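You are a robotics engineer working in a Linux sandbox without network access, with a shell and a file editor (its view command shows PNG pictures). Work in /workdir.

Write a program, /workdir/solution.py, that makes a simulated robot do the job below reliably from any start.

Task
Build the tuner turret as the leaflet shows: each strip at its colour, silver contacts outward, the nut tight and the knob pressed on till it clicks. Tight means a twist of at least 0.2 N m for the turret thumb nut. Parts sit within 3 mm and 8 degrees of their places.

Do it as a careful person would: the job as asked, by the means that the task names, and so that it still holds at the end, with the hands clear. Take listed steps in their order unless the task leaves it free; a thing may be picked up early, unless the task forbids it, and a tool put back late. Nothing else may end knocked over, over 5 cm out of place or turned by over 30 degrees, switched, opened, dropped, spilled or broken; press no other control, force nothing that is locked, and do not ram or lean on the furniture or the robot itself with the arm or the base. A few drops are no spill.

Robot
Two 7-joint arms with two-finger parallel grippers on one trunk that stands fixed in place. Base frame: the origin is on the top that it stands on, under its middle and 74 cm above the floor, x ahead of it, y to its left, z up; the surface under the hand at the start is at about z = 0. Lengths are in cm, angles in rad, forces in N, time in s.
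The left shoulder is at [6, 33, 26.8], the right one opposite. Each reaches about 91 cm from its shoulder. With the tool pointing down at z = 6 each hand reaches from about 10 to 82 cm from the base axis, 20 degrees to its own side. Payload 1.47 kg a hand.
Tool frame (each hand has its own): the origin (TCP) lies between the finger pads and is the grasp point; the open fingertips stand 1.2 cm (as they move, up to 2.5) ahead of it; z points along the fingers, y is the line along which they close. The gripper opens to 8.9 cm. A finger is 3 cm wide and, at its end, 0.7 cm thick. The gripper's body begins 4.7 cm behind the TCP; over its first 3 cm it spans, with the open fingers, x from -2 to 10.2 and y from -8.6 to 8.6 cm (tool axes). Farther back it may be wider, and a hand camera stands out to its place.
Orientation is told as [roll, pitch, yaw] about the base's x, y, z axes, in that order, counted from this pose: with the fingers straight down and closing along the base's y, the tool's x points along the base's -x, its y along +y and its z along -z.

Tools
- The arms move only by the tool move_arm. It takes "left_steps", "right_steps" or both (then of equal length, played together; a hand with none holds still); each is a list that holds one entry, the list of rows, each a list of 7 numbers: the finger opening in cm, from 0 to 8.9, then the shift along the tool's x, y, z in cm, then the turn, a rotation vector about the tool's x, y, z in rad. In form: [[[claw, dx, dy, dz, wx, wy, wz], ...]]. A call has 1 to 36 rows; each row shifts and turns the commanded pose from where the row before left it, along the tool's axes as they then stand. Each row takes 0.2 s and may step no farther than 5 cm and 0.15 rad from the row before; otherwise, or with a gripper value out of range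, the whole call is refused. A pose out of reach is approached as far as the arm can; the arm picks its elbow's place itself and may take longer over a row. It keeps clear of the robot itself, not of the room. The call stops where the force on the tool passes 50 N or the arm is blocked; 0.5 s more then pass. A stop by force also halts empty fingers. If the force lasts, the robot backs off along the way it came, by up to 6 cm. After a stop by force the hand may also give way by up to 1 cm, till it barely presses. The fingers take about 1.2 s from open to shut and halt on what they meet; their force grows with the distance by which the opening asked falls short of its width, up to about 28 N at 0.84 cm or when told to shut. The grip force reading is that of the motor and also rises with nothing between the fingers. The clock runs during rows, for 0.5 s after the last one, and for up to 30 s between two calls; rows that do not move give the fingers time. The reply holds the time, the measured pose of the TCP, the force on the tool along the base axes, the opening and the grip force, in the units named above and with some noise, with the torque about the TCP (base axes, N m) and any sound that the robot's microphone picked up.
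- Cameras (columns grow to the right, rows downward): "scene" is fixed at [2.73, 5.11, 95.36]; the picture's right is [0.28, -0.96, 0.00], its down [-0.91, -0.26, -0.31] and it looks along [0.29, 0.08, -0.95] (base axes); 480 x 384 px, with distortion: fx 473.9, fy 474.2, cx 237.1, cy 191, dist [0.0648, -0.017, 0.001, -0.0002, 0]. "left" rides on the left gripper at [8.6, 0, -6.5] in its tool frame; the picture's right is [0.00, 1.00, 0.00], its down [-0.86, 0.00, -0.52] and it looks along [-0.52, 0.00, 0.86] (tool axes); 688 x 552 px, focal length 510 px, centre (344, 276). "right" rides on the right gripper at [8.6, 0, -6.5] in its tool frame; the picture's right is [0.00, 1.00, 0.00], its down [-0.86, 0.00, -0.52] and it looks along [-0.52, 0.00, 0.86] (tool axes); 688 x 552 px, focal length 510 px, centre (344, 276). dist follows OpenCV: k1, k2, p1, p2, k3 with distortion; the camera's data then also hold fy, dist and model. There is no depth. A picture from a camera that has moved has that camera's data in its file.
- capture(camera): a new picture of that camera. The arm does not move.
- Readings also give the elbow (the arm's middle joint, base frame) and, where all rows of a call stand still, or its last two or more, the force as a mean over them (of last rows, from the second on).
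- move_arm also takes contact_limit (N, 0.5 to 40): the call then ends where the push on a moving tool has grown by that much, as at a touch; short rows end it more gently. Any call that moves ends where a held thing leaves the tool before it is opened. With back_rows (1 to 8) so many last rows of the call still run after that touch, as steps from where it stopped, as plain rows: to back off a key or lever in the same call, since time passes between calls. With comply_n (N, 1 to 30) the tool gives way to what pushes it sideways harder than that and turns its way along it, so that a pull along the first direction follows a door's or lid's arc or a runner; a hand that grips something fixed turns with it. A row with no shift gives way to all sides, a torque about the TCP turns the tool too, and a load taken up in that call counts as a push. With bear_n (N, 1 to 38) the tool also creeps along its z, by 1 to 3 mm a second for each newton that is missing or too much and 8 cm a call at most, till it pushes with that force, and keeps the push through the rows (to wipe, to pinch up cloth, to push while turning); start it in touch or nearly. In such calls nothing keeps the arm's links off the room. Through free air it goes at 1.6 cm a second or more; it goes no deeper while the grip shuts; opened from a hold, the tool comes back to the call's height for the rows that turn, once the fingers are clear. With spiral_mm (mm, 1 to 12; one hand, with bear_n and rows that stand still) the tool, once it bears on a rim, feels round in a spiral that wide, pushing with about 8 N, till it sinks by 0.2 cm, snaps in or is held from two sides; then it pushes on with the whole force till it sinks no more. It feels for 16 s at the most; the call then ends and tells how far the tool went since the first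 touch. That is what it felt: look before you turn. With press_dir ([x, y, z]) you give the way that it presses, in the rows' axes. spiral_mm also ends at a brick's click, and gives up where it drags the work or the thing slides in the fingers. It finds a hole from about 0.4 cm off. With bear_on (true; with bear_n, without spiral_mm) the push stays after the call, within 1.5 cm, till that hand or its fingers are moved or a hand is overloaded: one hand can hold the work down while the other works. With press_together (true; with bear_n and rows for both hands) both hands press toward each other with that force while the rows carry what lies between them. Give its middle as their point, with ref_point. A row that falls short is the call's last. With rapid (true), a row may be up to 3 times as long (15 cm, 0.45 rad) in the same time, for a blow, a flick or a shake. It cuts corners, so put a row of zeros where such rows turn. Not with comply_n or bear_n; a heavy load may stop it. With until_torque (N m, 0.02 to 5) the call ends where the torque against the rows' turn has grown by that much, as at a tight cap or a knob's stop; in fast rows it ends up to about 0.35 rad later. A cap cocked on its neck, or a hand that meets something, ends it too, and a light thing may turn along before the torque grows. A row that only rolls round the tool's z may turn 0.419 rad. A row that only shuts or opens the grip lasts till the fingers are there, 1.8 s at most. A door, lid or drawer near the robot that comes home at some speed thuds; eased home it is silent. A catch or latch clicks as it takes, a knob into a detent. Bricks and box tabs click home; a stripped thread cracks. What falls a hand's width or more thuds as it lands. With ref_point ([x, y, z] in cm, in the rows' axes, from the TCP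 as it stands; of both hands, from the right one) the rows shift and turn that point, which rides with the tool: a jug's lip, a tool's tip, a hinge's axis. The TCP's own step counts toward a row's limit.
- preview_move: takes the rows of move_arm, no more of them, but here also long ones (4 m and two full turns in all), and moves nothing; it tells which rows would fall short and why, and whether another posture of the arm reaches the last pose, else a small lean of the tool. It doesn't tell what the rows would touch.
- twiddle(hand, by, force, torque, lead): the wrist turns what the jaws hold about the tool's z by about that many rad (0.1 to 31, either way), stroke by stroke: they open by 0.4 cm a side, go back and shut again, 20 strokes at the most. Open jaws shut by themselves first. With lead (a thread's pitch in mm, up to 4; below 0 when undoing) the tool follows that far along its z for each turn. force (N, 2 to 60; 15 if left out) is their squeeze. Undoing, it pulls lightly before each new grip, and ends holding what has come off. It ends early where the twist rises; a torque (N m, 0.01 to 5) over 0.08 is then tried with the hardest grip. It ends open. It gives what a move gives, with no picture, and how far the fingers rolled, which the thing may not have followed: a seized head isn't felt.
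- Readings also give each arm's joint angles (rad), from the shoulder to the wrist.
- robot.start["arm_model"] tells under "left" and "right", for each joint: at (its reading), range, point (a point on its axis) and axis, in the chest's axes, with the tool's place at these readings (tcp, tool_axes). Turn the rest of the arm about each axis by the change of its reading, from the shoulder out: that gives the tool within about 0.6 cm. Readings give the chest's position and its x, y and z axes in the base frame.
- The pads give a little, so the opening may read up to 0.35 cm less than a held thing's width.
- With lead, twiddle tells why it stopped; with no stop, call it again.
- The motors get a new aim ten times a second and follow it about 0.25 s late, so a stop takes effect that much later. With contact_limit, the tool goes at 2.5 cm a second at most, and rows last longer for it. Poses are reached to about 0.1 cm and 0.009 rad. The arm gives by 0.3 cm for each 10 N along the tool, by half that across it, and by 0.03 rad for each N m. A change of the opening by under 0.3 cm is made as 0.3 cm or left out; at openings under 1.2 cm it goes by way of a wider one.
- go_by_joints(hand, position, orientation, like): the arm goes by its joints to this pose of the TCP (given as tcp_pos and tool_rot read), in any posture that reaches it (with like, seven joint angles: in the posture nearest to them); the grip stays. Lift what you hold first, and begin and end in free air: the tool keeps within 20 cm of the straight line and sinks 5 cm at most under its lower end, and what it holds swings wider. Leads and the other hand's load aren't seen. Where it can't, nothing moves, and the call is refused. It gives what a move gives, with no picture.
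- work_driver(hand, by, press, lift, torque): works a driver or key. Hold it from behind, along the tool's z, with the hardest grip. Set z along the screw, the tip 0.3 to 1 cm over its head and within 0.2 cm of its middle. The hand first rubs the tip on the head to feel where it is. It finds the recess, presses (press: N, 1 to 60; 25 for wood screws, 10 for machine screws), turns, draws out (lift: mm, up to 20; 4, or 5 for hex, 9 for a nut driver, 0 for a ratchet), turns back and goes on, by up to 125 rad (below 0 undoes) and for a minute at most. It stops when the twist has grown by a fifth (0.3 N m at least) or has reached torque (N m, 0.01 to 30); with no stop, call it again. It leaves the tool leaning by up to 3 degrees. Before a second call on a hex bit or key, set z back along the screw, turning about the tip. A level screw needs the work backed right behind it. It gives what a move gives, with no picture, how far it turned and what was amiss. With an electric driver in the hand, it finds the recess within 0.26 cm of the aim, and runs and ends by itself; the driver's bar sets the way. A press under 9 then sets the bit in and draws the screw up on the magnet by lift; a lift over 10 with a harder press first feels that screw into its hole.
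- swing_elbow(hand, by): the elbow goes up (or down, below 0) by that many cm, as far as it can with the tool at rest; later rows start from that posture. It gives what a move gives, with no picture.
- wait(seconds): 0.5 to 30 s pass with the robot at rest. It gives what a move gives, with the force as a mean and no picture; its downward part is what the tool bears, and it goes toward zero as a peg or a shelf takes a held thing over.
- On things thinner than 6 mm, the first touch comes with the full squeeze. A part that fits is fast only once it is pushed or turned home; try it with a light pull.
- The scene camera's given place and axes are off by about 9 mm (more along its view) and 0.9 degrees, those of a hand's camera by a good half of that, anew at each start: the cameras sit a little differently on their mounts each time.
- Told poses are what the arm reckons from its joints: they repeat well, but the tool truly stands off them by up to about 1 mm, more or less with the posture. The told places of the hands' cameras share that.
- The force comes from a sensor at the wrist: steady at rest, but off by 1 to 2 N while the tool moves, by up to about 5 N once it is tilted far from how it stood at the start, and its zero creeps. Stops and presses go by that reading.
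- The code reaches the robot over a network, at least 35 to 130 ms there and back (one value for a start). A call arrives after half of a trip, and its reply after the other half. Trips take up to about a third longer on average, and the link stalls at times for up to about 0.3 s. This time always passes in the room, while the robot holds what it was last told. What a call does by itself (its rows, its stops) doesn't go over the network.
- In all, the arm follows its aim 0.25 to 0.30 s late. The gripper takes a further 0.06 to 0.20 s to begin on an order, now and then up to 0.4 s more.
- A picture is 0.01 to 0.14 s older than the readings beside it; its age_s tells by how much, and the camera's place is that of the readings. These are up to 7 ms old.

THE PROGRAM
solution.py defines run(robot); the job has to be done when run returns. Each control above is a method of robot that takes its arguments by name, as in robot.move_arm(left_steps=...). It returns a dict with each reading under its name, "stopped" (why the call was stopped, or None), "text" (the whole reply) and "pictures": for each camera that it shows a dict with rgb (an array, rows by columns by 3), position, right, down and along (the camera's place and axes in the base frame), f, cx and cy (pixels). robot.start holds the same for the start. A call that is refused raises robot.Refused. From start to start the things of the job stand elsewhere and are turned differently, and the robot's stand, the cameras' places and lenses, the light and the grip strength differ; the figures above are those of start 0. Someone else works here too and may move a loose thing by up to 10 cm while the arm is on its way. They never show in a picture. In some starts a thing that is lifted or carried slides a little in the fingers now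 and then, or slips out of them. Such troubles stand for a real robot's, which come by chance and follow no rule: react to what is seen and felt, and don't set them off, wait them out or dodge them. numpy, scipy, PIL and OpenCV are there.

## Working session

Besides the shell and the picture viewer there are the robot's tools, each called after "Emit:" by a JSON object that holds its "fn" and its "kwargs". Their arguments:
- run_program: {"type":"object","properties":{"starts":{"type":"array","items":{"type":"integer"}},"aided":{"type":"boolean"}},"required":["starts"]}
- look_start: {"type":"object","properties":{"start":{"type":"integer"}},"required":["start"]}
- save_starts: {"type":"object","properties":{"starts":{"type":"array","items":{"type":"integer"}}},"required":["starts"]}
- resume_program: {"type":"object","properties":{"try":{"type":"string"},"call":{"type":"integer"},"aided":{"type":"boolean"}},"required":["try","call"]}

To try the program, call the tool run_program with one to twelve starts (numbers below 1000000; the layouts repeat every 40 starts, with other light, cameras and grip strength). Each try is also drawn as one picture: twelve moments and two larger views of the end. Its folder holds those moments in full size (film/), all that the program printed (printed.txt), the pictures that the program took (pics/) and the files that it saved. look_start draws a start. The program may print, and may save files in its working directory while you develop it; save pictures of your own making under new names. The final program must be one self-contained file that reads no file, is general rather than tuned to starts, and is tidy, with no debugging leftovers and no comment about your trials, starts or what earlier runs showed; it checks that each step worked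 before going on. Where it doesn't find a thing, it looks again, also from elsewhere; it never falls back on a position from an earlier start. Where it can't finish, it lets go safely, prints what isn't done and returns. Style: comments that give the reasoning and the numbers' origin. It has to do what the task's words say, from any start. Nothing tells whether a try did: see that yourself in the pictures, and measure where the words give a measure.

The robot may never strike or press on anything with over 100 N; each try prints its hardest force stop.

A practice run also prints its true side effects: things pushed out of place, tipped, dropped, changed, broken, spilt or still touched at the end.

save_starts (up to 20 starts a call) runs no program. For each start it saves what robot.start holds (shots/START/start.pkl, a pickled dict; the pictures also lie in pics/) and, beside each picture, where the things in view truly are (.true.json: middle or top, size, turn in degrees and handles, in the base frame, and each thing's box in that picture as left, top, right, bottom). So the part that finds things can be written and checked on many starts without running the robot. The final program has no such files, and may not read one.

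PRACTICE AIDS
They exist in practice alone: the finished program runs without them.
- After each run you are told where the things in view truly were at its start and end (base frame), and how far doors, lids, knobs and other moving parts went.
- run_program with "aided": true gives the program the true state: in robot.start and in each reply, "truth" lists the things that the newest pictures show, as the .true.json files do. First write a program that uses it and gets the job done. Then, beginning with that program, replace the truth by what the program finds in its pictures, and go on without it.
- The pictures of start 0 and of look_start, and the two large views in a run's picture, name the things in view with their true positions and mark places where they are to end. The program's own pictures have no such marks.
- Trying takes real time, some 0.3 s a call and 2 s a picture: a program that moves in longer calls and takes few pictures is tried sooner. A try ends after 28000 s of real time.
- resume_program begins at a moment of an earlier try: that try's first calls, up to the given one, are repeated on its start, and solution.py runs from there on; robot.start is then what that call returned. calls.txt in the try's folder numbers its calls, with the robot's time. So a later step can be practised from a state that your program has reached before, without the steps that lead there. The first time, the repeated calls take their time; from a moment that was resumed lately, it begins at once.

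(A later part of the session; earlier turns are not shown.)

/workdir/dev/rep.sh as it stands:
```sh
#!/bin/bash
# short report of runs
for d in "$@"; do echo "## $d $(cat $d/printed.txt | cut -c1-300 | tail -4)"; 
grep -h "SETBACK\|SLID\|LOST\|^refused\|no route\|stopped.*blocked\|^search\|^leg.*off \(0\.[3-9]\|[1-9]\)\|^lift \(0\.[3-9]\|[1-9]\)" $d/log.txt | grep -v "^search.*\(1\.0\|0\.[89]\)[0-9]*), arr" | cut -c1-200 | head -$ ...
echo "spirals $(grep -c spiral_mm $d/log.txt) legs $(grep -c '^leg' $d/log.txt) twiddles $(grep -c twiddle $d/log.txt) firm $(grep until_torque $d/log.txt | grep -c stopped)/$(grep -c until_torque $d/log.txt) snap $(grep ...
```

Emit:
{"fn": "run_program", "kwargs": {"starts": [129,131,132,133,134,135,136,138,139,143,144,146], "aided": true}}

```text
start 129: the program ran to its end; ended at 1077 s after 613 calls; force stops 0; side effects: none; picture: runs/043_start129/film.png
truly, at the start (base frame, cm): red channel strip middle [30.6, 32.3, 3.9], turned -115.0 degrees; orange channel strip middle [31.2, 45.3, 3.9], turned -115.0 degrees; yellow channel strip middle [34.0, 39.5, 3.9], turned -115.0 degrees; green channel strip middle [36.8, 33.7, 3.9], turned -115.0 degrees; blue channel strip middle [26.1, 34.4, 3.9], turned -115.0 degrees; purple channel strip middle [40.3, 41.0, 3.9], turned -115.0 degrees; grey channel strip middle [29.5, 41.6, 3.9], turned -115.0 degrees; white channel strip middle [32.3, 35.9, 3.9], turned -115.0 degrees; brown channel strip middle [35.1, 30.1, 3.9], turned -115.0 degrees; black channel strip middle [35.7, 43.1, 3.9], turned -115.0 degrees; pink channel strip middle [38.5, 37.4, 3.9], turned -115.0 degrees; teal channel strip middle [27.8, 38.0, 3.9], turned -115.0 degrees;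 retaining plate middle [25.0, 0.2, 0.7], turned -79.0 degrees; detent star middle [40.5, -9.0, 0.6], turned 177.0 degrees; nylon collar middle [34.8, -5.2, 0.5], turned 102.0 degrees; turret thumb nut middle [16.0, 18.7, 0.7], turned 127.0 degrees
truly, at the end (base frame, cm): red channel strip middle [23.7, 18.0, 6.2], turned -90.0 degrees; orange channel strip middle [24.1, 19.6, 6.2], turned -120.0 degrees; yellow channel strip middle [25.3, 20.9, 6.2], turned -149.0 degrees; green channel strip middle [27.0, 21.3, 6.2], turned 178.0 degrees; blue channel strip middle [28.7, 20.9, 6.2], turned 149.0 degrees; grey channel strip middle [30.3, 18.0, 6.2], turned 89.0 degrees; white channel strip middle [29.9, 16.3, 6.2], turned 59.0 degrees; brown channel strip middle [28.7, 15.2, 6.2], turned 30.0 degrees; black channel strip middle [27.0, 14.7, 6.2], turned -2.0 degrees; pink channel strip middle [25.4, 15.2, 6.2], turned -32.0 degrees; teal channel strip middle [24.2, 16.4, 6.2], turned -61.0 degrees; retaining plate middle [27.0, 18.0, 10.4], turned -50.0 degrees; detent star middle [27.1, 18.0, 11.6], turned -152.0 degrees; nylon collar middle [27.0, 18.0, 12.7], turned 131.0 degrees; turret thumb nut middle [27.0, 18.0, 13.9], turned 119.0 degrees; channel knob middle [27.0, 18.0, 15.8], turned -12.0 degrees

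start 131: the program ran to its end; ended at 1009 s after 584 calls; force stops 0; side effects: none; picture: runs/043_start131/film.png
truly, at the start (base frame, cm): red channel strip middle [28.9, 23.9, 3.9], turned -89.0 degrees; orange channel strip middle [23.7, 35.8, 3.9], turned -89.0 degrees; yellow channel strip middle [28.8, 31.9, 3.9], turned -89.0 degrees; green channel strip middle [33.9, 28.0, 3.9], turned -89.0 degrees; blue channel strip middle [23.9, 23.8, 3.9], turned -89.0 degrees; purple channel strip middle [33.7, 36.0, 3.9], turned -89.0 degrees; grey channel strip middle [23.8, 31.8, 3.9], turned -89.0 degrees; white channel strip middle [28.9, 27.9, 3.9], turned -89.0 degrees; brown channel strip middle [33.9, 24.0, 3.9], turned -89.0 degrees; black channel strip middle [28.7, 35.9, 3.9], turned -89.0 degrees; pink channel strip middle [33.8, 32.0, 3.9], turned -89.0 degrees; teal channel strip middle [23.9, 27.8, 3.9], turned -89.0 degrees; retaining plate middle [32.8, -12.6, 0.7], turned -147.0 degrees; detent star middle [39.4, 8.1, 0.6], turned -41.0 degrees; nylon collar middle [39.9, 19.6, 0.5], turned -130.0 degrees; turret thumb nut middle [12.9, 8.1, 0.7], turned 158.0 degrees
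truly, at the end (base frame, cm): red channel strip middle [23.7, 8.0, 6.2], turned -90.0 degrees; orange channel strip middle [24.1, 9.6, 6.2], turned -120.0 degrees; yellow channel strip middle [25.4, 10.9, 6.2], turned -148.0 degrees; green channel strip middle [27.1, 11.3, 6.2], turned -178.0 degrees; blue channel strip middle [28.6, 10.8, 6.2], turned 150.0 degrees; purple channel strip middle [29.8, 9.6, 6.2], turned 121.0 degrees; grey channel strip middle [30.3, 8.0, 6.2], turned 90.0 degrees; white channel strip middle [29.9, 6.4, 6.2], turned 58.0 degrees; brown channel strip middle [28.7, 5.2, 6.2], turned 30.0 degrees; black channel strip middle [27.0, 4.7, 6.2], turned 1.0 degrees; pink channel strip middle [25.3, 5.1, 6.2], turned -28.0 degrees; teal channel strip middle [24.1, 6.4, 6.2], turned -58.0 degrees; retaining plate middle [27.1, 8.0, 10.4], turned -114.0 degrees; detent star middle [27.0, 8.0, 11.6], turned -1.0 degrees; nylon collar middle [27.0, 8.0, 12.7], turned 175.0 degrees; turret thumb nut middle [27.0, 8.0, 13.9], turned 143.0 degrees

start 132: the program ran to its end; ended at 1085 s after 608 calls; force stops 0; side effects: none; picture: runs/043_start132/film.png
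truly, at the start (base frame, cm): red channel strip middle [29.0, 25.1, 3.9], turned -75.0 degrees; orange channel strip middle [21.1, 35.4, 3.9], turned -75.0 degrees; yellow channel strip middle [27.0, 32.8, 3.9], turned -75.0 degrees; green channel strip middle [32.8, 30.2, 3.9], turned -75.0 degrees; blue channel strip middle [24.2, 23.8, 3.9], turned -75.0 degrees; purple channel strip middle [30.8, 38.0, 3.9], turned -75.0 degrees; grey channel strip middle [22.1, 31.5, 3.9], turned -75.0 degrees; white channel strip middle [28.0, 29.0, 3.9], turned -75.0 degrees; brown channel strip middle [33.9, 26.4, 3.9], turned -75.0 degrees; black channel strip middle [25.9, 36.7, 3.9], turned -75.0 degrees; pink channel strip middle [31.8, 34.1, 3.9], turned -75.0 degrees; teal channel strip middle [23.2, 27.7, 3.9], turned -75.0 degrees; retaining plate middle [31.7, -6.2, 0.7], turned -47.0 degrees; detent star middle [40.7, 9.9, 0.6], turned 31.0 degrees; nylon collar middle [8.5, 20.4, 0.5], turned -94.0 degrees; turret thumb nut middle [22.0, -10.7, 0.7], turned -155.0 degrees
truly, at the end (base frame, cm): red channel strip middle [23.7, 8.0, 6.2], turned -90.0 degrees; orange channel strip middle [24.2, 9.6, 6.2], turned -121.0 degrees; yellow channel strip middle [25.4, 10.8, 6.2], turned -148.0 degrees; green channel strip middle [27.0, 11.3, 6.2], turned 179.0 degrees; blue channel strip middle [28.7, 10.8, 6.2], turned 150.0 degrees; purple channel strip middle [29.9, 9.6, 6.2], turned 120.0 degrees; grey channel strip middle [30.4, 8.0, 6.2], turned 90.0 degrees; white channel strip middle [29.8, 6.4, 6.2], turned 61.0 degrees; brown channel strip middle [28.6, 5.1, 6.2], turned 30.0 degrees; black channel strip middle [27.0, 4.7, 6.2], turned 1.0 degrees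; pink channel strip middle [25.3, 5.2, 6.2], turned -27.0 degrees; teal channel strip middle [24.1, 6.4, 6.2], turned -60.0 degrees; retaining plate middle [27.0, 8.0, 10.4], turned -20.0 degrees; detent star middle [27.1, 8.0, 11.6], turned 29.0 degrees; nylon collar middle [27.0, 8.0, 12.7], turned 142.0 degrees; turret thumb nut middle [27.0, 8.0, 13.9], turned -140.0 degrees

start 133: the program ran to its end; ended at 1021 s after 611 calls; force stops 0; side effects: none; picture: runs/043_start133/film.png
truly, at the start (base frame, cm): red channel strip middle [23.5, 38.9, 3.9], turned -85.0 degrees; orange channel strip middle [17.4, 50.4, 3.9], turned -85.0 degrees; yellow channel strip middle [22.7, 46.9, 3.9], turned -85.0 degrees; green channel strip middle [28.1, 43.4, 3.9], turned -85.0 degrees; blue channel strip middle [18.5, 38.4, 3.9], turned -85.0 degrees; purple channel strip middle [27.3, 51.3, 3.9], turned -85.0 degrees; grey channel strip middle [17.8, 46.4, 3.9], turned -85.0 degrees; white channel strip middle [23.1, 42.9, 3.9], turned -85.0 degrees; brown channel strip middle [28.5, 39.4, 3.9], turned -85.0 degrees; black channel strip middle [22.4, 50.9, 3.9], turned -85.0 degrees; pink channel strip middle [27.7, 47.3, 3.9], turned -85.0 degrees; teal channel strip middle [18.1, 42.4, 3.9], turned -85.0 degrees; retaining plate middle [42.0, 33.9, 0.7], turned -154.0 degrees; detent star middle [35.0, 14.9, 0.6], turned 142.0 degrees; channel knob middle [42.5, 19.9, 1.0], turned 52.0 degrees; strip block middle [22.7, 44.9, 1.5], turned -85.0 degrees
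truly, at the end (base frame, cm): red channel strip middle [23.7, 28.0, 6.2], turned -90.0 degrees; orange channel strip middle [24.1, 29.6, 6.2], turned -121.0 degrees; yellow channel strip middle [25.3, 30.9, 6.2], turned -150.0 degrees; green channel strip middle [27.0, 31.3, 6.2], turned 180.0 degrees; blue channel strip middle [28.7, 30.8, 6.2], turned 150.0 degrees; purple channel strip middle [29.9, 29.7, 6.2], turned 120.0 degrees; grey channel strip middle [30.3, 27.9, 6.2], turned 91.0 degrees; white channel strip middle [29.8, 26.3, 6.2], turned 60.0 degrees; pink channel strip middle [25.4, 25.1, 6.2], turned -29.0 degrees; teal channel strip middle [24.1, 26.3, 6.2], turned -59.0 degrees; retaining plate middle [27.0, 27.9, 10.4], turned -158.0 degrees; detent star middle [27.0, 28.0, 11.6], turned 179.0 degrees; nylon collar middle [27.1, 28.0, 12.7], turned 65.0 degrees; turret thumb nut middle [27.0, 28.0, 13.9], turned 127.0 degrees; channel knob middle [27.0, 28.0, 15.8], turned 53.0 degrees

start 134: the program ran to its end; ended at 1026 s after 604 calls; force stops 0; side effects: none; picture: runs/043_start134/film.png
truly, at the start (base frame, cm): red channel strip middle [23.5, 21.1, 3.9], turned -97.0 degrees; orange channel strip middle [20.1, 33.7, 3.9], turned -97.0 degrees; yellow channel strip middle [24.6, 29.1, 3.9], turned -97.0 degrees; green channel strip middle [29.0, 24.5, 3.9], turned -97.0 degrees; blue channel strip middle [18.6, 21.8, 3.9], turned -97.0 degrees; purple channel strip middle [30.0, 32.4, 3.9], turned -97.0 degrees; grey channel strip middle [19.6, 29.7, 3.9], turned -97.0 degrees; white channel strip middle [24.0, 25.1, 3.9], turned -97.0 degrees; brown channel strip middle [28.5, 20.5, 3.9], turned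 -97.0 degrees; black channel strip middle [25.1, 33.0, 3.9], turned -97.0 degrees; pink channel strip middle [29.5, 28.4, 3.9], turned -97.0 degrees; teal channel strip middle [19.1, 25.8, 3.9], turned -97.0 degrees; retaining plate middle [21.8, -5.2, 0.7], turned -159.0 degrees; detent star middle [35.5, -7.7, 0.6], turned -94.0 degrees; nylon collar middle [42.7, -9.6, 0.5], turned 148.0 degrees; turret thumb nut middle [10.6, 4.5, 0.7], turned -26.0 degrees
truly, at the end (base frame, cm): red channel strip middle [23.8, 8.0, 6.2], turned -90.0 degrees; orange channel strip middle [24.2, 9.6, 6.2], turned -122.0 degrees; yellow channel strip middle [25.3, 10.8, 6.2], turned -150.0 degrees; green channel strip middle [27.0, 11.3, 6.2], turned 179.0 degrees; blue channel strip middle [28.6, 10.9, 6.2], turned 150.0 degrees; purple channel strip middle [29.8, 9.7, 6.2], turned 120.0 degrees; grey channel strip middle [30.3, 8.0, 6.2], turned 90.0 degrees; white channel strip middle [29.9, 6.4, 6.2], turned 59.0 degrees; brown channel strip middle [28.7, 5.1, 6.2], turned 30.0 degrees; black channel strip middle [27.0, 4.7, 6.2], turned 1.0 degrees; pink channel strip middle [25.3, 5.2, 6.2], turned -30.0 degrees; teal channel strip middle [24.1, 6.4, 6.2], turned -58.0 degrees; retaining plate middle [27.0, 8.0, 10.4], turned -130.0 degrees; detent star middle [27.0, 8.0, 11.6], turned -61.0 degrees; nylon collar middle [26.9, 8.0, 12.7], turned 176.0 degrees; turret thumb nut middle [27.0, 8.0, 13.9], turned -105.0 degrees

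start 135: the program ran to its end; ended at 1069 s after 621 calls; force stops 0; side effects: none; picture: runs/043_start135/film.png
truly, at the start (base frame, cm): red channel strip middle [27.4, 22.4, 3.9], turned -83.0 degrees; yellow channel strip middle [26.5, 30.3, 3.9], turned -83.0 degrees; green channel strip middle [31.9, 26.9, 3.9], turned -83.0 degrees; blue channel strip middle [22.4, 21.8, 3.9], turned -83.0 degrees; purple channel strip middle [31.0, 34.8, 3.9], turned -83.0 degrees; grey channel strip middle [21.5, 29.7, 3.9], turned -83.0 degrees; white channel strip middle [26.9, 26.3, 3.9], turned -83.0 degrees; brown channel strip middle [32.4, 22.9, 3.9], turned -83.0 degrees; black channel strip middle [26.0, 34.3, 3.9], turned -83.0 degrees; pink channel strip middle [31.4, 30.9, 3.9], turned -83.0 degrees; teal channel strip middle [22.0, 25.7, 3.9], turned -83.0 degrees; retaining plate middle [36.4, -6.7, 0.7], turned -3.0 degrees; detent star middle [29.2, -17.1, 0.6], turned -154.0 degrees; nylon collar middle [12.8, 19.9, 0.5], turned 59.0 degrees; turret thumb nut middle [24.7, -2.7, 0.7], turned -166.0 degrees; channel knob middle [12.0, -2.3, 1.0], turned 72.0 degrees
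truly, at the end (base frame, cm): red channel strip middle [23.7, 8.0, 6.2], turned -91.0 degrees; orange channel strip middle [24.2, 9.6, 6.2], turned -120.0 degrees; yellow channel strip middle [25.4, 10.8, 6.2], turned -150.0 degrees; green channel strip middle [27.0, 11.2, 6.2], turned 180.0 degrees; blue channel strip middle [28.6, 10.8, 6.2], turned 151.0 degrees; purple channel strip middle [29.9, 9.6, 6.2], turned 121.0 degrees; grey channel strip middle [30.3, 8.0, 6.2], turned 90.0 degrees; white channel strip middle [29.8, 6.3, 6.2], turned 60.0 degrees; brown channel strip middle [28.7, 5.2, 6.2], turned 30.0 degrees; black channel strip middle [27.0, 4.7, 6.2], turned -1.0 degrees; pink channel strip middle [25.3, 5.2, 6.2], turned -26.0 degrees; teal channel strip middle [24.1, 6.4, 6.2], turned -60.0 degrees; retaining plate middle [27.1, 8.0, 10.4], turned 26.0 degrees; detent star middle [27.0, 8.0, 11.6], turned -121.0 degrees; nylon collar middle [27.0, 8.0, 12.7], turned 88.0 degrees; turret thumb nut middle [27.0, 8.0, 13.9], turned 179.0 degrees

start 136: the program ran to its end; ended at 713 s after 457 calls; force stops 0; side effects: none; picture: runs/043_start136/film.png
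truly, at the start (base frame, cm): red channel strip middle [30.1, 17.5, 3.9], turned -85.0 degrees; orange channel strip middle [24.2, 29.0, 3.9], turned -85.0 degrees; yellow channel strip middle [29.5, 25.5, 3.9], turned -85.0 degrees; green channel strip middle [34.8, 21.9, 3.9], turned -85.0 degrees; blue channel strip middle [25.1, 17.1, 3.9], turned -85.0 degrees; purple channel strip middle [34.1, 29.9, 3.9], turned -85.0 degrees; grey channel strip middle [24.5, 25.1, 3.9], turned -85.0 degrees; white channel strip middle [29.8, 21.5, 3.9], turned -85.0 degrees; brown channel strip middle [35.1, 17.9, 3.9], turned -85.0 degrees; black channel strip middle [29.1, 29.5, 3.9], turned -85.0 degrees; pink channel strip middle [34.4, 25.9, 3.9], turned -85.0 degrees; teal channel strip middle [24.8, 21.1, 3.9], turned -85.0 degrees; retaining plate middle [10.2, -1.3, 0.7], turned -94.0 degrees; detent star middle [39.7, -26.1, 0.6], turned -23.0 degrees; nylon collar middle [27.3, -8.2, 0.5], turned -124.0 degrees; turret thumb nut middle [19.0, -7.5, 0.7], turned -151.0 degrees
truly, at the end (base frame, cm): red channel strip middle [18.7, 3.0, 6.2], turned -90.0 degrees; orange channel strip middle [19.1, 4.7, 6.2], turned -120.0 degrees; yellow channel strip middle [20.3, 5.9, 6.2], turned -150.0 degrees; green channel strip middle [22.0, 6.3, 6.2], turned -180.0 degrees; blue channel strip middle [23.6, 5.9, 6.2], turned 150.0 degrees; purple channel strip middle [24.8, 4.7, 6.2], turned 120.0 degrees; grey channel strip middle [25.3, 3.1, 6.2], turned 90.0 degrees; white channel strip middle [24.9, 1.4, 6.2], turned 60.0 degrees; brown channel strip middle [23.7, 0.2, 6.2], turned 29.0 degrees; black channel strip middle [22.0, -0.3, 6.2], turned 2.0 degrees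; pink channel strip middle [20.4, 0.1, 6.2], turned -27.0 degrees; teal channel strip middle [19.1, 1.4, 6.2], turned -61.0 degrees; retaining plate middle [22.0, 3.0, 10.4], turned -67.0 degrees; detent star middle [39.7, -26.1, 0.6], turned -23.0 degrees; nylon collar middle [27.3, -8.2, 0.5], turned -124.0 degrees; turret thumb nut middle [19.0, -7.5, 0.7], turned -151.0 degrees
Stopped: no arm reaches the detent star. Not done: detent star, nylon collar, thumb nut, knob

start 138: the program ran to its end; ended at 1033 s after 583 calls; force stops 0; side effects: none; picture: runs/043_start138/film.png
truly, at the start (base frame, cm): red channel strip middle [31.9, 21.9, 3.9], turned -76.0 degrees; orange channel strip middle [24.2, 32.3, 3.9], turned -76.0 degrees; yellow channel strip middle [30.0, 29.6, 3.9], turned -76.0 degrees; green channel strip middle [35.8, 26.9, 3.9], turned -76.0 degrees; blue channel strip middle [27.0, 20.7, 3.9], turned -76.0 degrees; purple channel strip middle [33.9, 34.7, 3.9], turned -76.0 degrees; grey channel strip middle [25.1, 28.4, 3.9], turned -76.0 degrees; white channel strip middle [30.9, 25.7, 3.9], turned -76.0 degrees; brown channel strip middle [36.7, 23.0, 3.9], turned -76.0 degrees; black channel strip middle [29.0, 33.5, 3.9], turned -76.0 degrees; pink channel strip middle [34.8, 30.8, 3.9], turned -76.0 degrees; teal channel strip middle [26.1, 24.6, 3.9], turned -76.0 degrees; retaining plate middle [32.2, -18.2, 0.7], turned 69.0 degrees; detent star middle [38.3, 2.8, 0.6], turned -98.0 degrees; nylon collar middle [39.8, -4.4, 0.5], turned -132.0 degrees; turret thumb nut middle [20.8, -9.0, 0.7], turned -158.0 degrees
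truly, at the end (base frame, cm): red channel strip middle [23.7, 8.0, 6.2], turned -90.0 degrees; orange channel strip middle [24.2, 9.6, 6.2], turned -120.0 degrees; yellow channel strip middle [25.4, 10.8, 6.2], turned -150.0 degrees; green channel strip middle [27.0, 11.3, 6.2], turned 179.0 degrees; blue channel strip middle [28.7, 10.8, 6.2], turned 149.0 degrees; purple channel strip middle [29.9, 9.7, 6.2], turned 117.0 degrees; grey channel strip middle [30.3, 7.9, 6.2], turned 90.0 degrees; white channel strip middle [29.8, 6.3, 6.2], turned 61.0 degrees; brown channel strip middle [28.6, 5.2, 6.2], turned 30.0 degrees; black channel strip middle [27.0, 4.7, 6.2], turned 0.0 degrees; pink channel strip middle [25.4, 5.1, 6.2], turned -29.0 degrees; teal channel strip middle [24.1, 6.3, 6.2], turned -62.0 degrees; retaining plate middle [27.0, 8.0, 10.4], turned 98.0 degrees; detent star middle [27.0, 8.0, 11.6], turned -91.0 degrees; nylon collar middle [27.0, 8.0, 12.7], turned -145.0 degrees; turret thumb nut middle [27.0, 8.0, 13.9], turned -175.0 degrees

start 139: the program ran to its end; ended at 1000 s after 591 calls; force stops 0; side effects: none; picture: runs/043_start139/film.png
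truly, at the start (base frame, cm): red channel strip middle [21.0, 20.9, 3.9], turned -100.0 degrees; yellow channel strip middle [22.5, 28.8, 3.9], turned -100.0 degrees; green channel strip middle [26.7, 23.9, 3.9], turned -100.0 degrees; blue channel strip middle [16.1, 21.8, 3.9], turned -100.0 degrees; purple channel strip middle [28.1, 31.8, 3.9], turned -100.0 degrees; grey channel strip middle [17.5, 29.7, 3.9], turned -100.0 degrees; white channel strip middle [21.8, 24.8, 3.9], turned -100.0 degrees; brown channel strip middle [26.0, 20.0, 3.9], turned -100.0 degrees; black channel strip middle [23.2, 32.7, 3.9], turned -100.0 degrees; pink channel strip middle [27.4, 27.9, 3.9], turned -100.0 degrees; teal channel strip middle [16.8, 25.7, 3.9], turned -100.0 degrees; retaining plate middle [32.9, -11.0, 0.7], turned 109.0 degrees; detent star middle [38.1, -3.5, 0.6], turned 89.0 degrees; nylon collar middle [28.2, -20.9, 0.5], turned -49.0 degrees; turret thumb nut middle [16.1, 11.4, 0.7], turned -57.0 degrees; channel knob middle [15.2, -5.6, 1.0], turned 0.0 degrees
truly, at the end (base frame, cm): red channel strip middle [23.7, 8.0, 6.2], turned -90.0 degrees; orange channel strip middle [24.2, 9.7, 6.2], turned -120.0 degrees; yellow channel strip middle [25.4, 10.8, 6.2], turned -150.0 degrees; green channel strip middle [27.0, 11.3, 6.2], turned -179.0 degrees; blue channel strip middle [28.7, 10.8, 6.2], turned 149.0 degrees; purple channel strip middle [29.9, 9.6, 6.2], turned 120.0 degrees; grey channel strip middle [30.3, 8.0, 6.2], turned 90.0 degrees; white channel strip middle [29.8, 6.3, 6.2], turned 60.0 degrees; brown channel strip middle [28.6, 5.2, 6.2], turned 32.0 degrees; black channel strip middle [27.0, 4.7, 6.2], turned -1.0 degrees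; pink channel strip middle [25.4, 5.1, 6.2], turned -29.0 degrees; teal channel strip middle [24.2, 6.3, 6.2], turned -60.0 degrees; retaining plate middle [27.0, 8.0, 10.4], turned 142.0 degrees; detent star middle [27.0, 8.0, 11.6], turned 89.0 degrees; nylon collar middle [27.0, 8.0, 12.7], turned 4.0 degrees; turret thumb nut middle [27.0, 8.0, 13.9], turned -74.0 degrees

start 143: the program ran to its end; ended at 1049 s after 605 calls; force stops 0; side effects: none; picture: runs/043_start143/film.png
truly, at the start (base frame, cm): red channel strip middle [23.2, 19.2, 3.9], turned -88.0 degrees; orange channel strip middle [17.9, 31.0, 3.9], turned -88.0 degrees; yellow channel strip middle [23.0, 27.2, 3.9], turned -88.0 degrees; green channel strip middle [28.1, 23.3, 3.9], turned -88.0 degrees; blue channel strip middle [18.3, 19.0, 3.9], turned -88.0 degrees; purple channel strip middle [27.8, 31.3, 3.9], turned -88.0 degrees; grey channel strip middle [18.0, 27.0, 3.9], turned -88.0 degrees; white channel strip middle [23.1, 23.2, 3.9], turned -88.0 degrees; brown channel strip middle [28.2, 19.3, 3.9], turned -88.0 degrees; black channel strip middle [22.9, 31.2, 3.9], turned -88.0 degrees; pink channel strip middle [28.0, 27.3, 3.9], turned -88.0 degrees; teal channel strip middle [18.1, 23.0, 3.9], turned -88.0 degrees; retaining plate middle [34.6, -7.0, 0.7], turned 159.0 degrees; detent star middle [44.9, 9.2, 0.6], turned 14.0 degrees; nylon collar middle [18.1, -8.0, 0.5], turned -4.0 degrees; turret thumb nut middle [4.4, 7.3, 0.7], turned 165.0 degrees
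truly, at the end (base frame, cm): red channel strip middle [23.7, 8.0, 6.2], turned -88.0 degrees; orange channel strip middle [24.2, 9.6, 6.2], turned -119.0 degrees; yellow channel strip middle [25.4, 10.9, 6.2], turned -149.0 degrees; green channel strip middle [27.0, 11.3, 6.2], turned 178.0 degrees; blue channel strip middle [28.7, 10.9, 6.2], turned 151.0 degrees; purple channel strip middle [29.9, 9.6, 6.2], turned 121.0 degrees; grey channel strip middle [30.3, 8.0, 6.2], turned 88.0 degrees; white channel strip middle [29.9, 6.4, 6.2], turned 60.0 degrees; brown channel strip middle [28.6, 5.1, 6.2], turned 31.0 degrees; black channel strip middle [27.0, 4.7, 6.2], turned 1.0 degrees; pink channel strip middle [25.3, 5.1, 6.2], turned -31.0 degrees; teal channel strip middle [24.1, 6.3, 6.2], turned -61.0 degrees; retaining plate middle [27.0, 8.0, 10.4], turned -171.0 degrees; detent star middle [27.0, 8.0, 11.6], turned 0.0 degrees; nylon collar middle [27.0, 8.0, 12.7], turned -6.0 degrees; turret thumb nut middle [27.0, 8.0, 13.9], turned -180.0 degrees

start 144: the program ran to its end; ended at 1140 s after 647 calls; force stops 0; side effects: none; picture: runs/043_start144/film.png
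truly, at the start (base frame, cm): red channel strip middle [28.3, 23.4, 3.9], turned -112.0 degrees; orange channel strip middle [28.1, 36.4, 3.9], turned -112.0 degrees; yellow channel strip middle [31.3, 30.8, 3.9], turned -112.0 degrees; green channel strip middle [34.4, 25.2, 3.9], turned -112.0 degrees; blue channel strip middle [23.6, 25.2, 3.9], turned -112.0 degrees; purple channel strip middle [37.4, 32.6, 3.9], turned -112.0 degrees; grey channel strip middle [26.6, 32.6, 3.9], turned -112.0 degrees; white channel strip middle [29.8, 27.1, 3.9], turned -112.0 degrees; brown channel strip middle [32.9, 21.5, 3.9], turned -112.0 degrees; black channel strip middle [32.7, 34.5, 3.9], turned -112.0 degrees; pink channel strip middle [35.9, 28.9, 3.9], turned -112.0 degrees; teal channel strip middle [25.1, 28.9, 3.9], turned -112.0 degrees; retaining plate middle [37.6, 0.0, 0.7], turned 32.0 degrees; detent star middle [6.9, -8.8, 0.6], turned -75.0 degrees; nylon collar middle [14.7, -15.5, 0.5], turned 98.0 degrees; turret thumb nut middle [22.4, -5.5, 0.7], turned -84.0 degrees
truly, at the end (base frame, cm): red channel strip middle [18.7, 8.0, 6.2], turned -92.0 degrees; orange channel strip middle [19.2, 9.7, 6.2], turned -120.0 degrees; yellow channel strip middle [20.3, 10.8, 6.2], turned -150.0 degrees; green channel strip middle [22.0, 11.3, 6.2], turned 180.0 degrees; blue channel strip middle [23.6, 10.8, 6.2], turned 150.0 degrees; purple channel strip middle [24.8, 9.7, 6.2], turned 120.0 degrees; grey channel strip middle [25.3, 8.0, 6.2], turned 90.0 degrees; white channel strip middle [24.9, 6.4, 6.2], turned 60.0 degrees; brown channel strip middle [23.7, 5.2, 6.2], turned 30.0 degrees; black channel strip middle [22.0, 4.7, 6.2], turned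 0.0 degrees; pink channel strip middle [20.4, 5.1, 6.2], turned -30.0 degrees; teal channel strip middle [19.1, 6.4, 6.2], turned -61.0 degrees; retaining plate middle [22.0, 8.0, 10.4], turned 62.0 degrees; detent star middle [22.0, 8.0, 11.6], turned -150.0 degrees; turret thumb nut middle [22.0, 8.0, 13.9], turned -69.0 degrees; channel knob middle [22.0, 8.0, 15.8], turned -34.0 degrees

start 146: the program ran to its end; ended at 1109 s after 661 calls; force stops 0; side effects: none; picture: runs/043_start146/film.png
truly, at the start (base frame, cm): red channel strip middle [25.4, 20.6, 3.9], turned -94.0 degrees; orange channel strip middle [21.2, 32.9, 3.9], turned -94.0 degrees; yellow channel strip middle [25.9, 28.6, 3.9], turned -94.0 degrees; green channel strip middle [30.6, 24.3, 3.9], turned -94.0 degrees; blue channel strip middle [20.4, 21.0, 3.9], turned -94.0 degrees; purple channel strip middle [31.1, 32.3, 3.9], turned -94.0 degrees; grey channel strip middle [20.9, 28.9, 3.9], turned -94.0 degrees; white channel strip middle [25.6, 24.6, 3.9], turned -94.0 degrees; brown channel strip middle [30.4, 20.3, 3.9], turned -94.0 degrees; black channel strip middle [26.2, 32.6, 3.9], turned -94.0 degrees; pink channel strip middle [30.9, 28.3, 3.9], turned -94.0 degrees; teal channel strip middle [20.6, 25.0, 3.9], turned -94.0 degrees; retaining plate middle [35.2, -11.1, 0.7], turned -97.0 degrees; detent star middle [25.1, -16.8, 0.6], turned 53.0 degrees; nylon collar middle [41.6, 13.9, 0.5], turned 147.0 degrees; turret thumb nut middle [15.5, 7.2, 0.7], turned -114.0 degrees
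truly, at the end (base frame, cm): red channel strip middle [23.7, 8.0, 6.2], turned -90.0 degrees; orange channel strip middle [24.1, 9.7, 6.2], turned -117.0 degrees; yellow channel strip middle [25.4, 10.8, 6.2], turned -150.0 degrees; green channel strip middle [27.0, 11.3, 6.2], turned -179.0 degrees; blue channel strip middle [28.7, 10.9, 6.2], turned 150.0 degrees; purple channel strip middle [29.9, 9.6, 6.2], turned 123.0 degrees; grey channel strip middle [30.3, 8.0, 6.2], turned 90.0 degrees; white channel strip middle [29.9, 6.3, 6.2], turned 60.0 degrees; brown channel strip middle [28.6, 5.1, 6.2], turned 31.0 degrees; black channel strip middle [27.0, 4.7, 6.2], turned 0.0 degrees; pink channel strip middle [25.4, 5.2, 6.2], turned -30.0 degrees; teal channel strip middle [24.2, 6.3, 6.2], turned -61.0 degrees; retaining plate middle [27.0, 8.0, 10.4], turned -69.0 degrees; detent star middle [27.0, 8.0, 11.6], turned 29.0 degrees; nylon collar middle [27.0, 8.0, 12.7], turned 175.0 degrees; channel knob middle [27.0, 8.0, 15.8], turned 25.0 degrees
```

```bash
cd /workdir; N=9 dev/rep.sh runs/043* | grep -v "^leg\|^SLID\|^search" | cut -c1-200 | head -60;  sed -n '/===== detent/,$p' runs/043_start136/log.txt | cut -c1-260 | grep -v "^leg\|^picture\|stray tries" | head -20; grep "leaflets\|^wall" runs/043_start136/log.txt
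```

```text
## runs/043_start129 
lift 0.3499999999999999
spirals 3 legs 181 twiddles 16 firm 3/3 snap 1 thud 0
## runs/043_start131 
spirals 1 legs 156 twiddles 16 firm 3/3 snap 1 thud 0
## runs/043_start132 
spirals 3 legs 177 twiddles 16 firm 3/3 snap 1 thud 0
## runs/043_start133 
spirals 2 legs 181 twiddles 16 firm 3/3 snap 1 thud 0
## runs/043_start134 
lift 0.39999999999999986
spirals 2 legs 168 twiddles 16 firm 3/3 snap 1 thud 0
## runs/043_start135 
spirals 1 legs 189 twiddles 16 firm 3/3 snap 1 thud 0
## runs/043_start136 Stopped: no arm reaches the detent star. Not done: detent star, nylon collar, thumb nut, knob
lift 0.39999999999999986
spirals 2 legs 157 twiddles 0 firm 0/0 snap 0 thud 0
## runs/043_start138 
spirals 1 legs 155 twiddles 16 firm 3/3 snap 1 thud 0
## runs/043_start139 
SETBACK the fingers missed the detent star 
spirals 2 legs 155 twiddles 16 firm 3/3 snap 1 thud 0
## runs/043_start143 
spirals 5 legs 168 twiddles 16 firm 3/3 snap 1 thud 0
## runs/043_start144 
LOST in move_arm 625.2 stopped in row 6 (right hand): the held thing left the tool; the commanded pose is now the measured one ['heard: thud']
SETBACK the detent star slipped out of the fingers [ 6.99 -8.86 17.37]
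spirals 2 legs 189 twiddles 16 firm 3/3 snap 1 thud 1
## runs/043_start146 
SETBACK the fingers missed the thumb nut 
spirals 2 legs 203 twiddles 16 firm 3/3 snap 1 thud 0
===== detent star
  move_arm right t=688.3 p=[38.75, -36.25, 64.08] F=[0.4, 0.1, 0.1] o=8.83  
travel right 0.0 0.7 [-0.25 -0.39  0.43  2.44  0.09  1.25  2.71]
part detent star [ 39.61 -26.1 ] 1.0 0.88
TRUTH detent star lying err [ 0.09 -0.    0.  ] tilt 0 dyaw 7.0
wall 48.8 49.0
leaflets []
```

View /workdir/runs/043_start136/film.png

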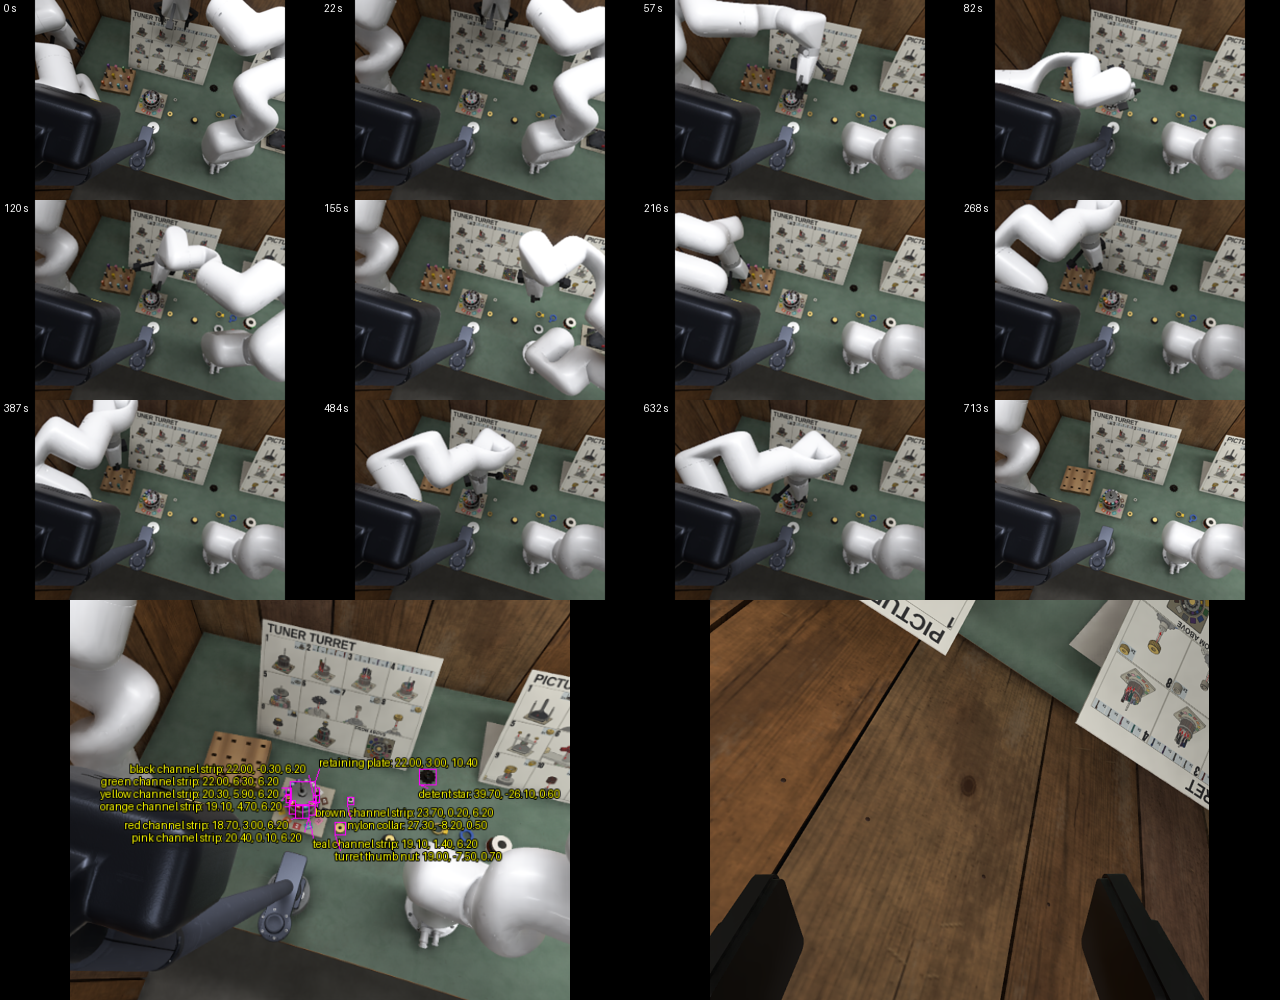

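```bash
cd /workdir; ls; ls runs | tail -30; wc -l src/*; cat dev/S.py; grep -l "leaflets \[\]" runs/*/log.txt
```

```text
dev
log.txt
pics
runs
shots
solution.py
src
start0
viz
040_start124
040_start125
040_start126
040_start127
040_start128
041_start124
042_start109
042_start110
042_start124
042_start130
042_start137
042_start140
042_start141
042_start142
042_start151
042_start152
042_start161
042_start163
043_start129
043_start131
043_start132
043_start133
043_start134
043_start135
043_start136
043_start138
043_start139
043_start143
043_start144
043_start146
    67 src/a_head.py
   113 src/b_arm.py
   163 src/c_room.py
   202 src/d_view.py
   423 src/e_find.py
   268 src/e_more.py
   225 src/f_rig.py
   743 src/g_task.py
  2204 total
import glob as _g, pickle, sys
for _f in sorted(_g.glob('/workdir/src/*.py')): exec(compile(open(_f).read(),_f,'exec'))
np.set_printoptions(precision=2,suppress=True,linewidth=200)
def log(*a): pass
def start(s): return pickle.load(open(f'/workdir/shots/{s}/start.pkl','rb'))
def keep(*a): pass
def load(f,lens=None,own=True):
    f=sorted(_g.glob(f))[0]; d=pickle.load(open(f[:-4]+'.pkl','rb')); d['pic']['rgb']=cv2.imread(f[:-4]+'.png')[:,:,::-1]
    if lens is None:
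        lens=Camera(); lens.gain=d['gain']
        if own: lens.mount=d['mount']
    v=View(d['pic'],d['tcp'],lens,d['opening']); v.truth={t['name']:t for t in d['truth'] or []}; v.hand=d['hand']; v.file=f; v.q=d['q']; v.hold=d.get('hold'); return v
def show(v,gam=0.8): return np.ascontiguousarray((255*np.clip(v.image[:,:,::-1]/230,0,1)**gam).astype(np.uint8))
def sheet(ims,cols,name='/workdir/viz/t.png',sc=1):
    ims=[cv2.resize(i,None,fx=sc,fy=sc,interpolation=cv2.INTER_AREA if sc<1 else cv2.INTER_CUBIC) for i in ims]
    H=max(i.shape[0] for i in ims); W=max(i.shape[1] for i in ims)
    ims=[cv2.copyMakeBorder(i,0,H-i.shape[0],0,W-i.shape[1],0) for i in ims]
    while len(ims)%cols: ims.append(ims[0]*0)
    cv2.imwrite(name,np.vstack([np.hstack(ims[i:i+cols]) for i in range(0,len(ims),cols)]))
def old(f,lens):
    f=sorted(_g.glob(f))[0]; d=pickle.load(open(f,'rb')); v=View(d,d['tcp'],lens,d['open']); v.file=f; return v
def overlay(v,X,free=None,box=None,sc=3,gam=0.7,col=(0,255,0)):
    px=v.pixels(X); ok=v.shows(px)&(True if free is None else free); px=px[ok]
    if box is None:
        c=(px.min(0)+px.max(0))/2; h=(px.max(0)-px.min(0)).max()/2+12; box=(c[0],c[1],h)
    if sc>20: sc=sc/(2*box[2])
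    n=int(round(2*box[2]*sc)); M=np.array([[sc,0,n/2-sc*box[0]],[0,sc,n/2-sc*box[1]]])
    im=cv2.warpAffine(show(v,gam),M,(n,n),flags=cv2.INTER_CUBIC)
    for p in px@M[:,:2].T+M[:,2]: cv2.circle(im,tuple(np.round(p*8).astype(int)),8,col,-1,cv2.LINE_AA,3)
    return im
def layout(s):
    L=pickle.load(open('/workdir/dev/layouts.pkl','rb'))[s%40]
    L['drum']=np.array([22. if L['drum'][0]<24.5 else 27.,round((L['wall']-48.7)/5)*5+3,PI]); return L
class Fake:
    class Refused(Exception): pass
    def __init__(s,k): s.start=start(k)
def tag(*a): pass
def compare(*a): pass
GRID={c:(x,y) for x,row in zip((-5,0,5),(('purple','pink','green','brown'),('black','yellow','white','red'),('orange','grey','teal','blue'))) for y,c in zip((-6,-2,2,6),row)}
def offline(s):
    L=layout(s); job=Job(Fake(s%40)); rig=job.rig; rig.wall=L['wall']; job.drum=L['drum']; T=L['T']
    rig.solids=dict(n=Solid(job.drum[:2]+[40,-100],LEAFLET_TOP,half=(46,50)),spindle=Solid(job.drum,SPINDLE_TOP,radius=0.3,gap=0.0),drum=Solid(job.drum,9.7,radius=4.5))
    rig.claw={'left':3,'right':3}
    for hand in HANDS:
        st=rig.stops([hand],{k:[(at_height(job.drum,21.5)+2*heading(yaw),tool_axes(yaw))] for k,yaw in enumerate(YAWS)},6.0)
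        if len({s.choice for s in st if s.cost<AWKWARD})>=4: job.drums[hand]=job.drum
    t=T['yellow channel strip']; yaw=np.radians(t['yaw']-90); c=np.array(t['centre'])-turn(2,yaw)@[*GRID['yellow'],3.4]; job.block=np.r_[c[:2],yaw]
    rig.solids['block']=Solid(c,HEAD_TOP,half=BLOCK_HALF,yaw=yaw)
    for th in job.strips:
        th.place=c+turn(2,yaw)@[*GRID[STRIPS[th.slot]],0]; th.yaw=yaw
        t=T.get(STRIPS[th.slot]+' channel strip'); assert t is None or norm(th.place[:2]-t['centre'][:2])<0.4,(th.name,th.place,t)
    for th in PARTS:
        t=[t for n,t in T.items() if th.name.split()[-1] in n]; th.place=at_height(t[0]['centre'],0) if t else None
    return job
def compare_stray(*a): pass
runs/043_start136/log.txt
```

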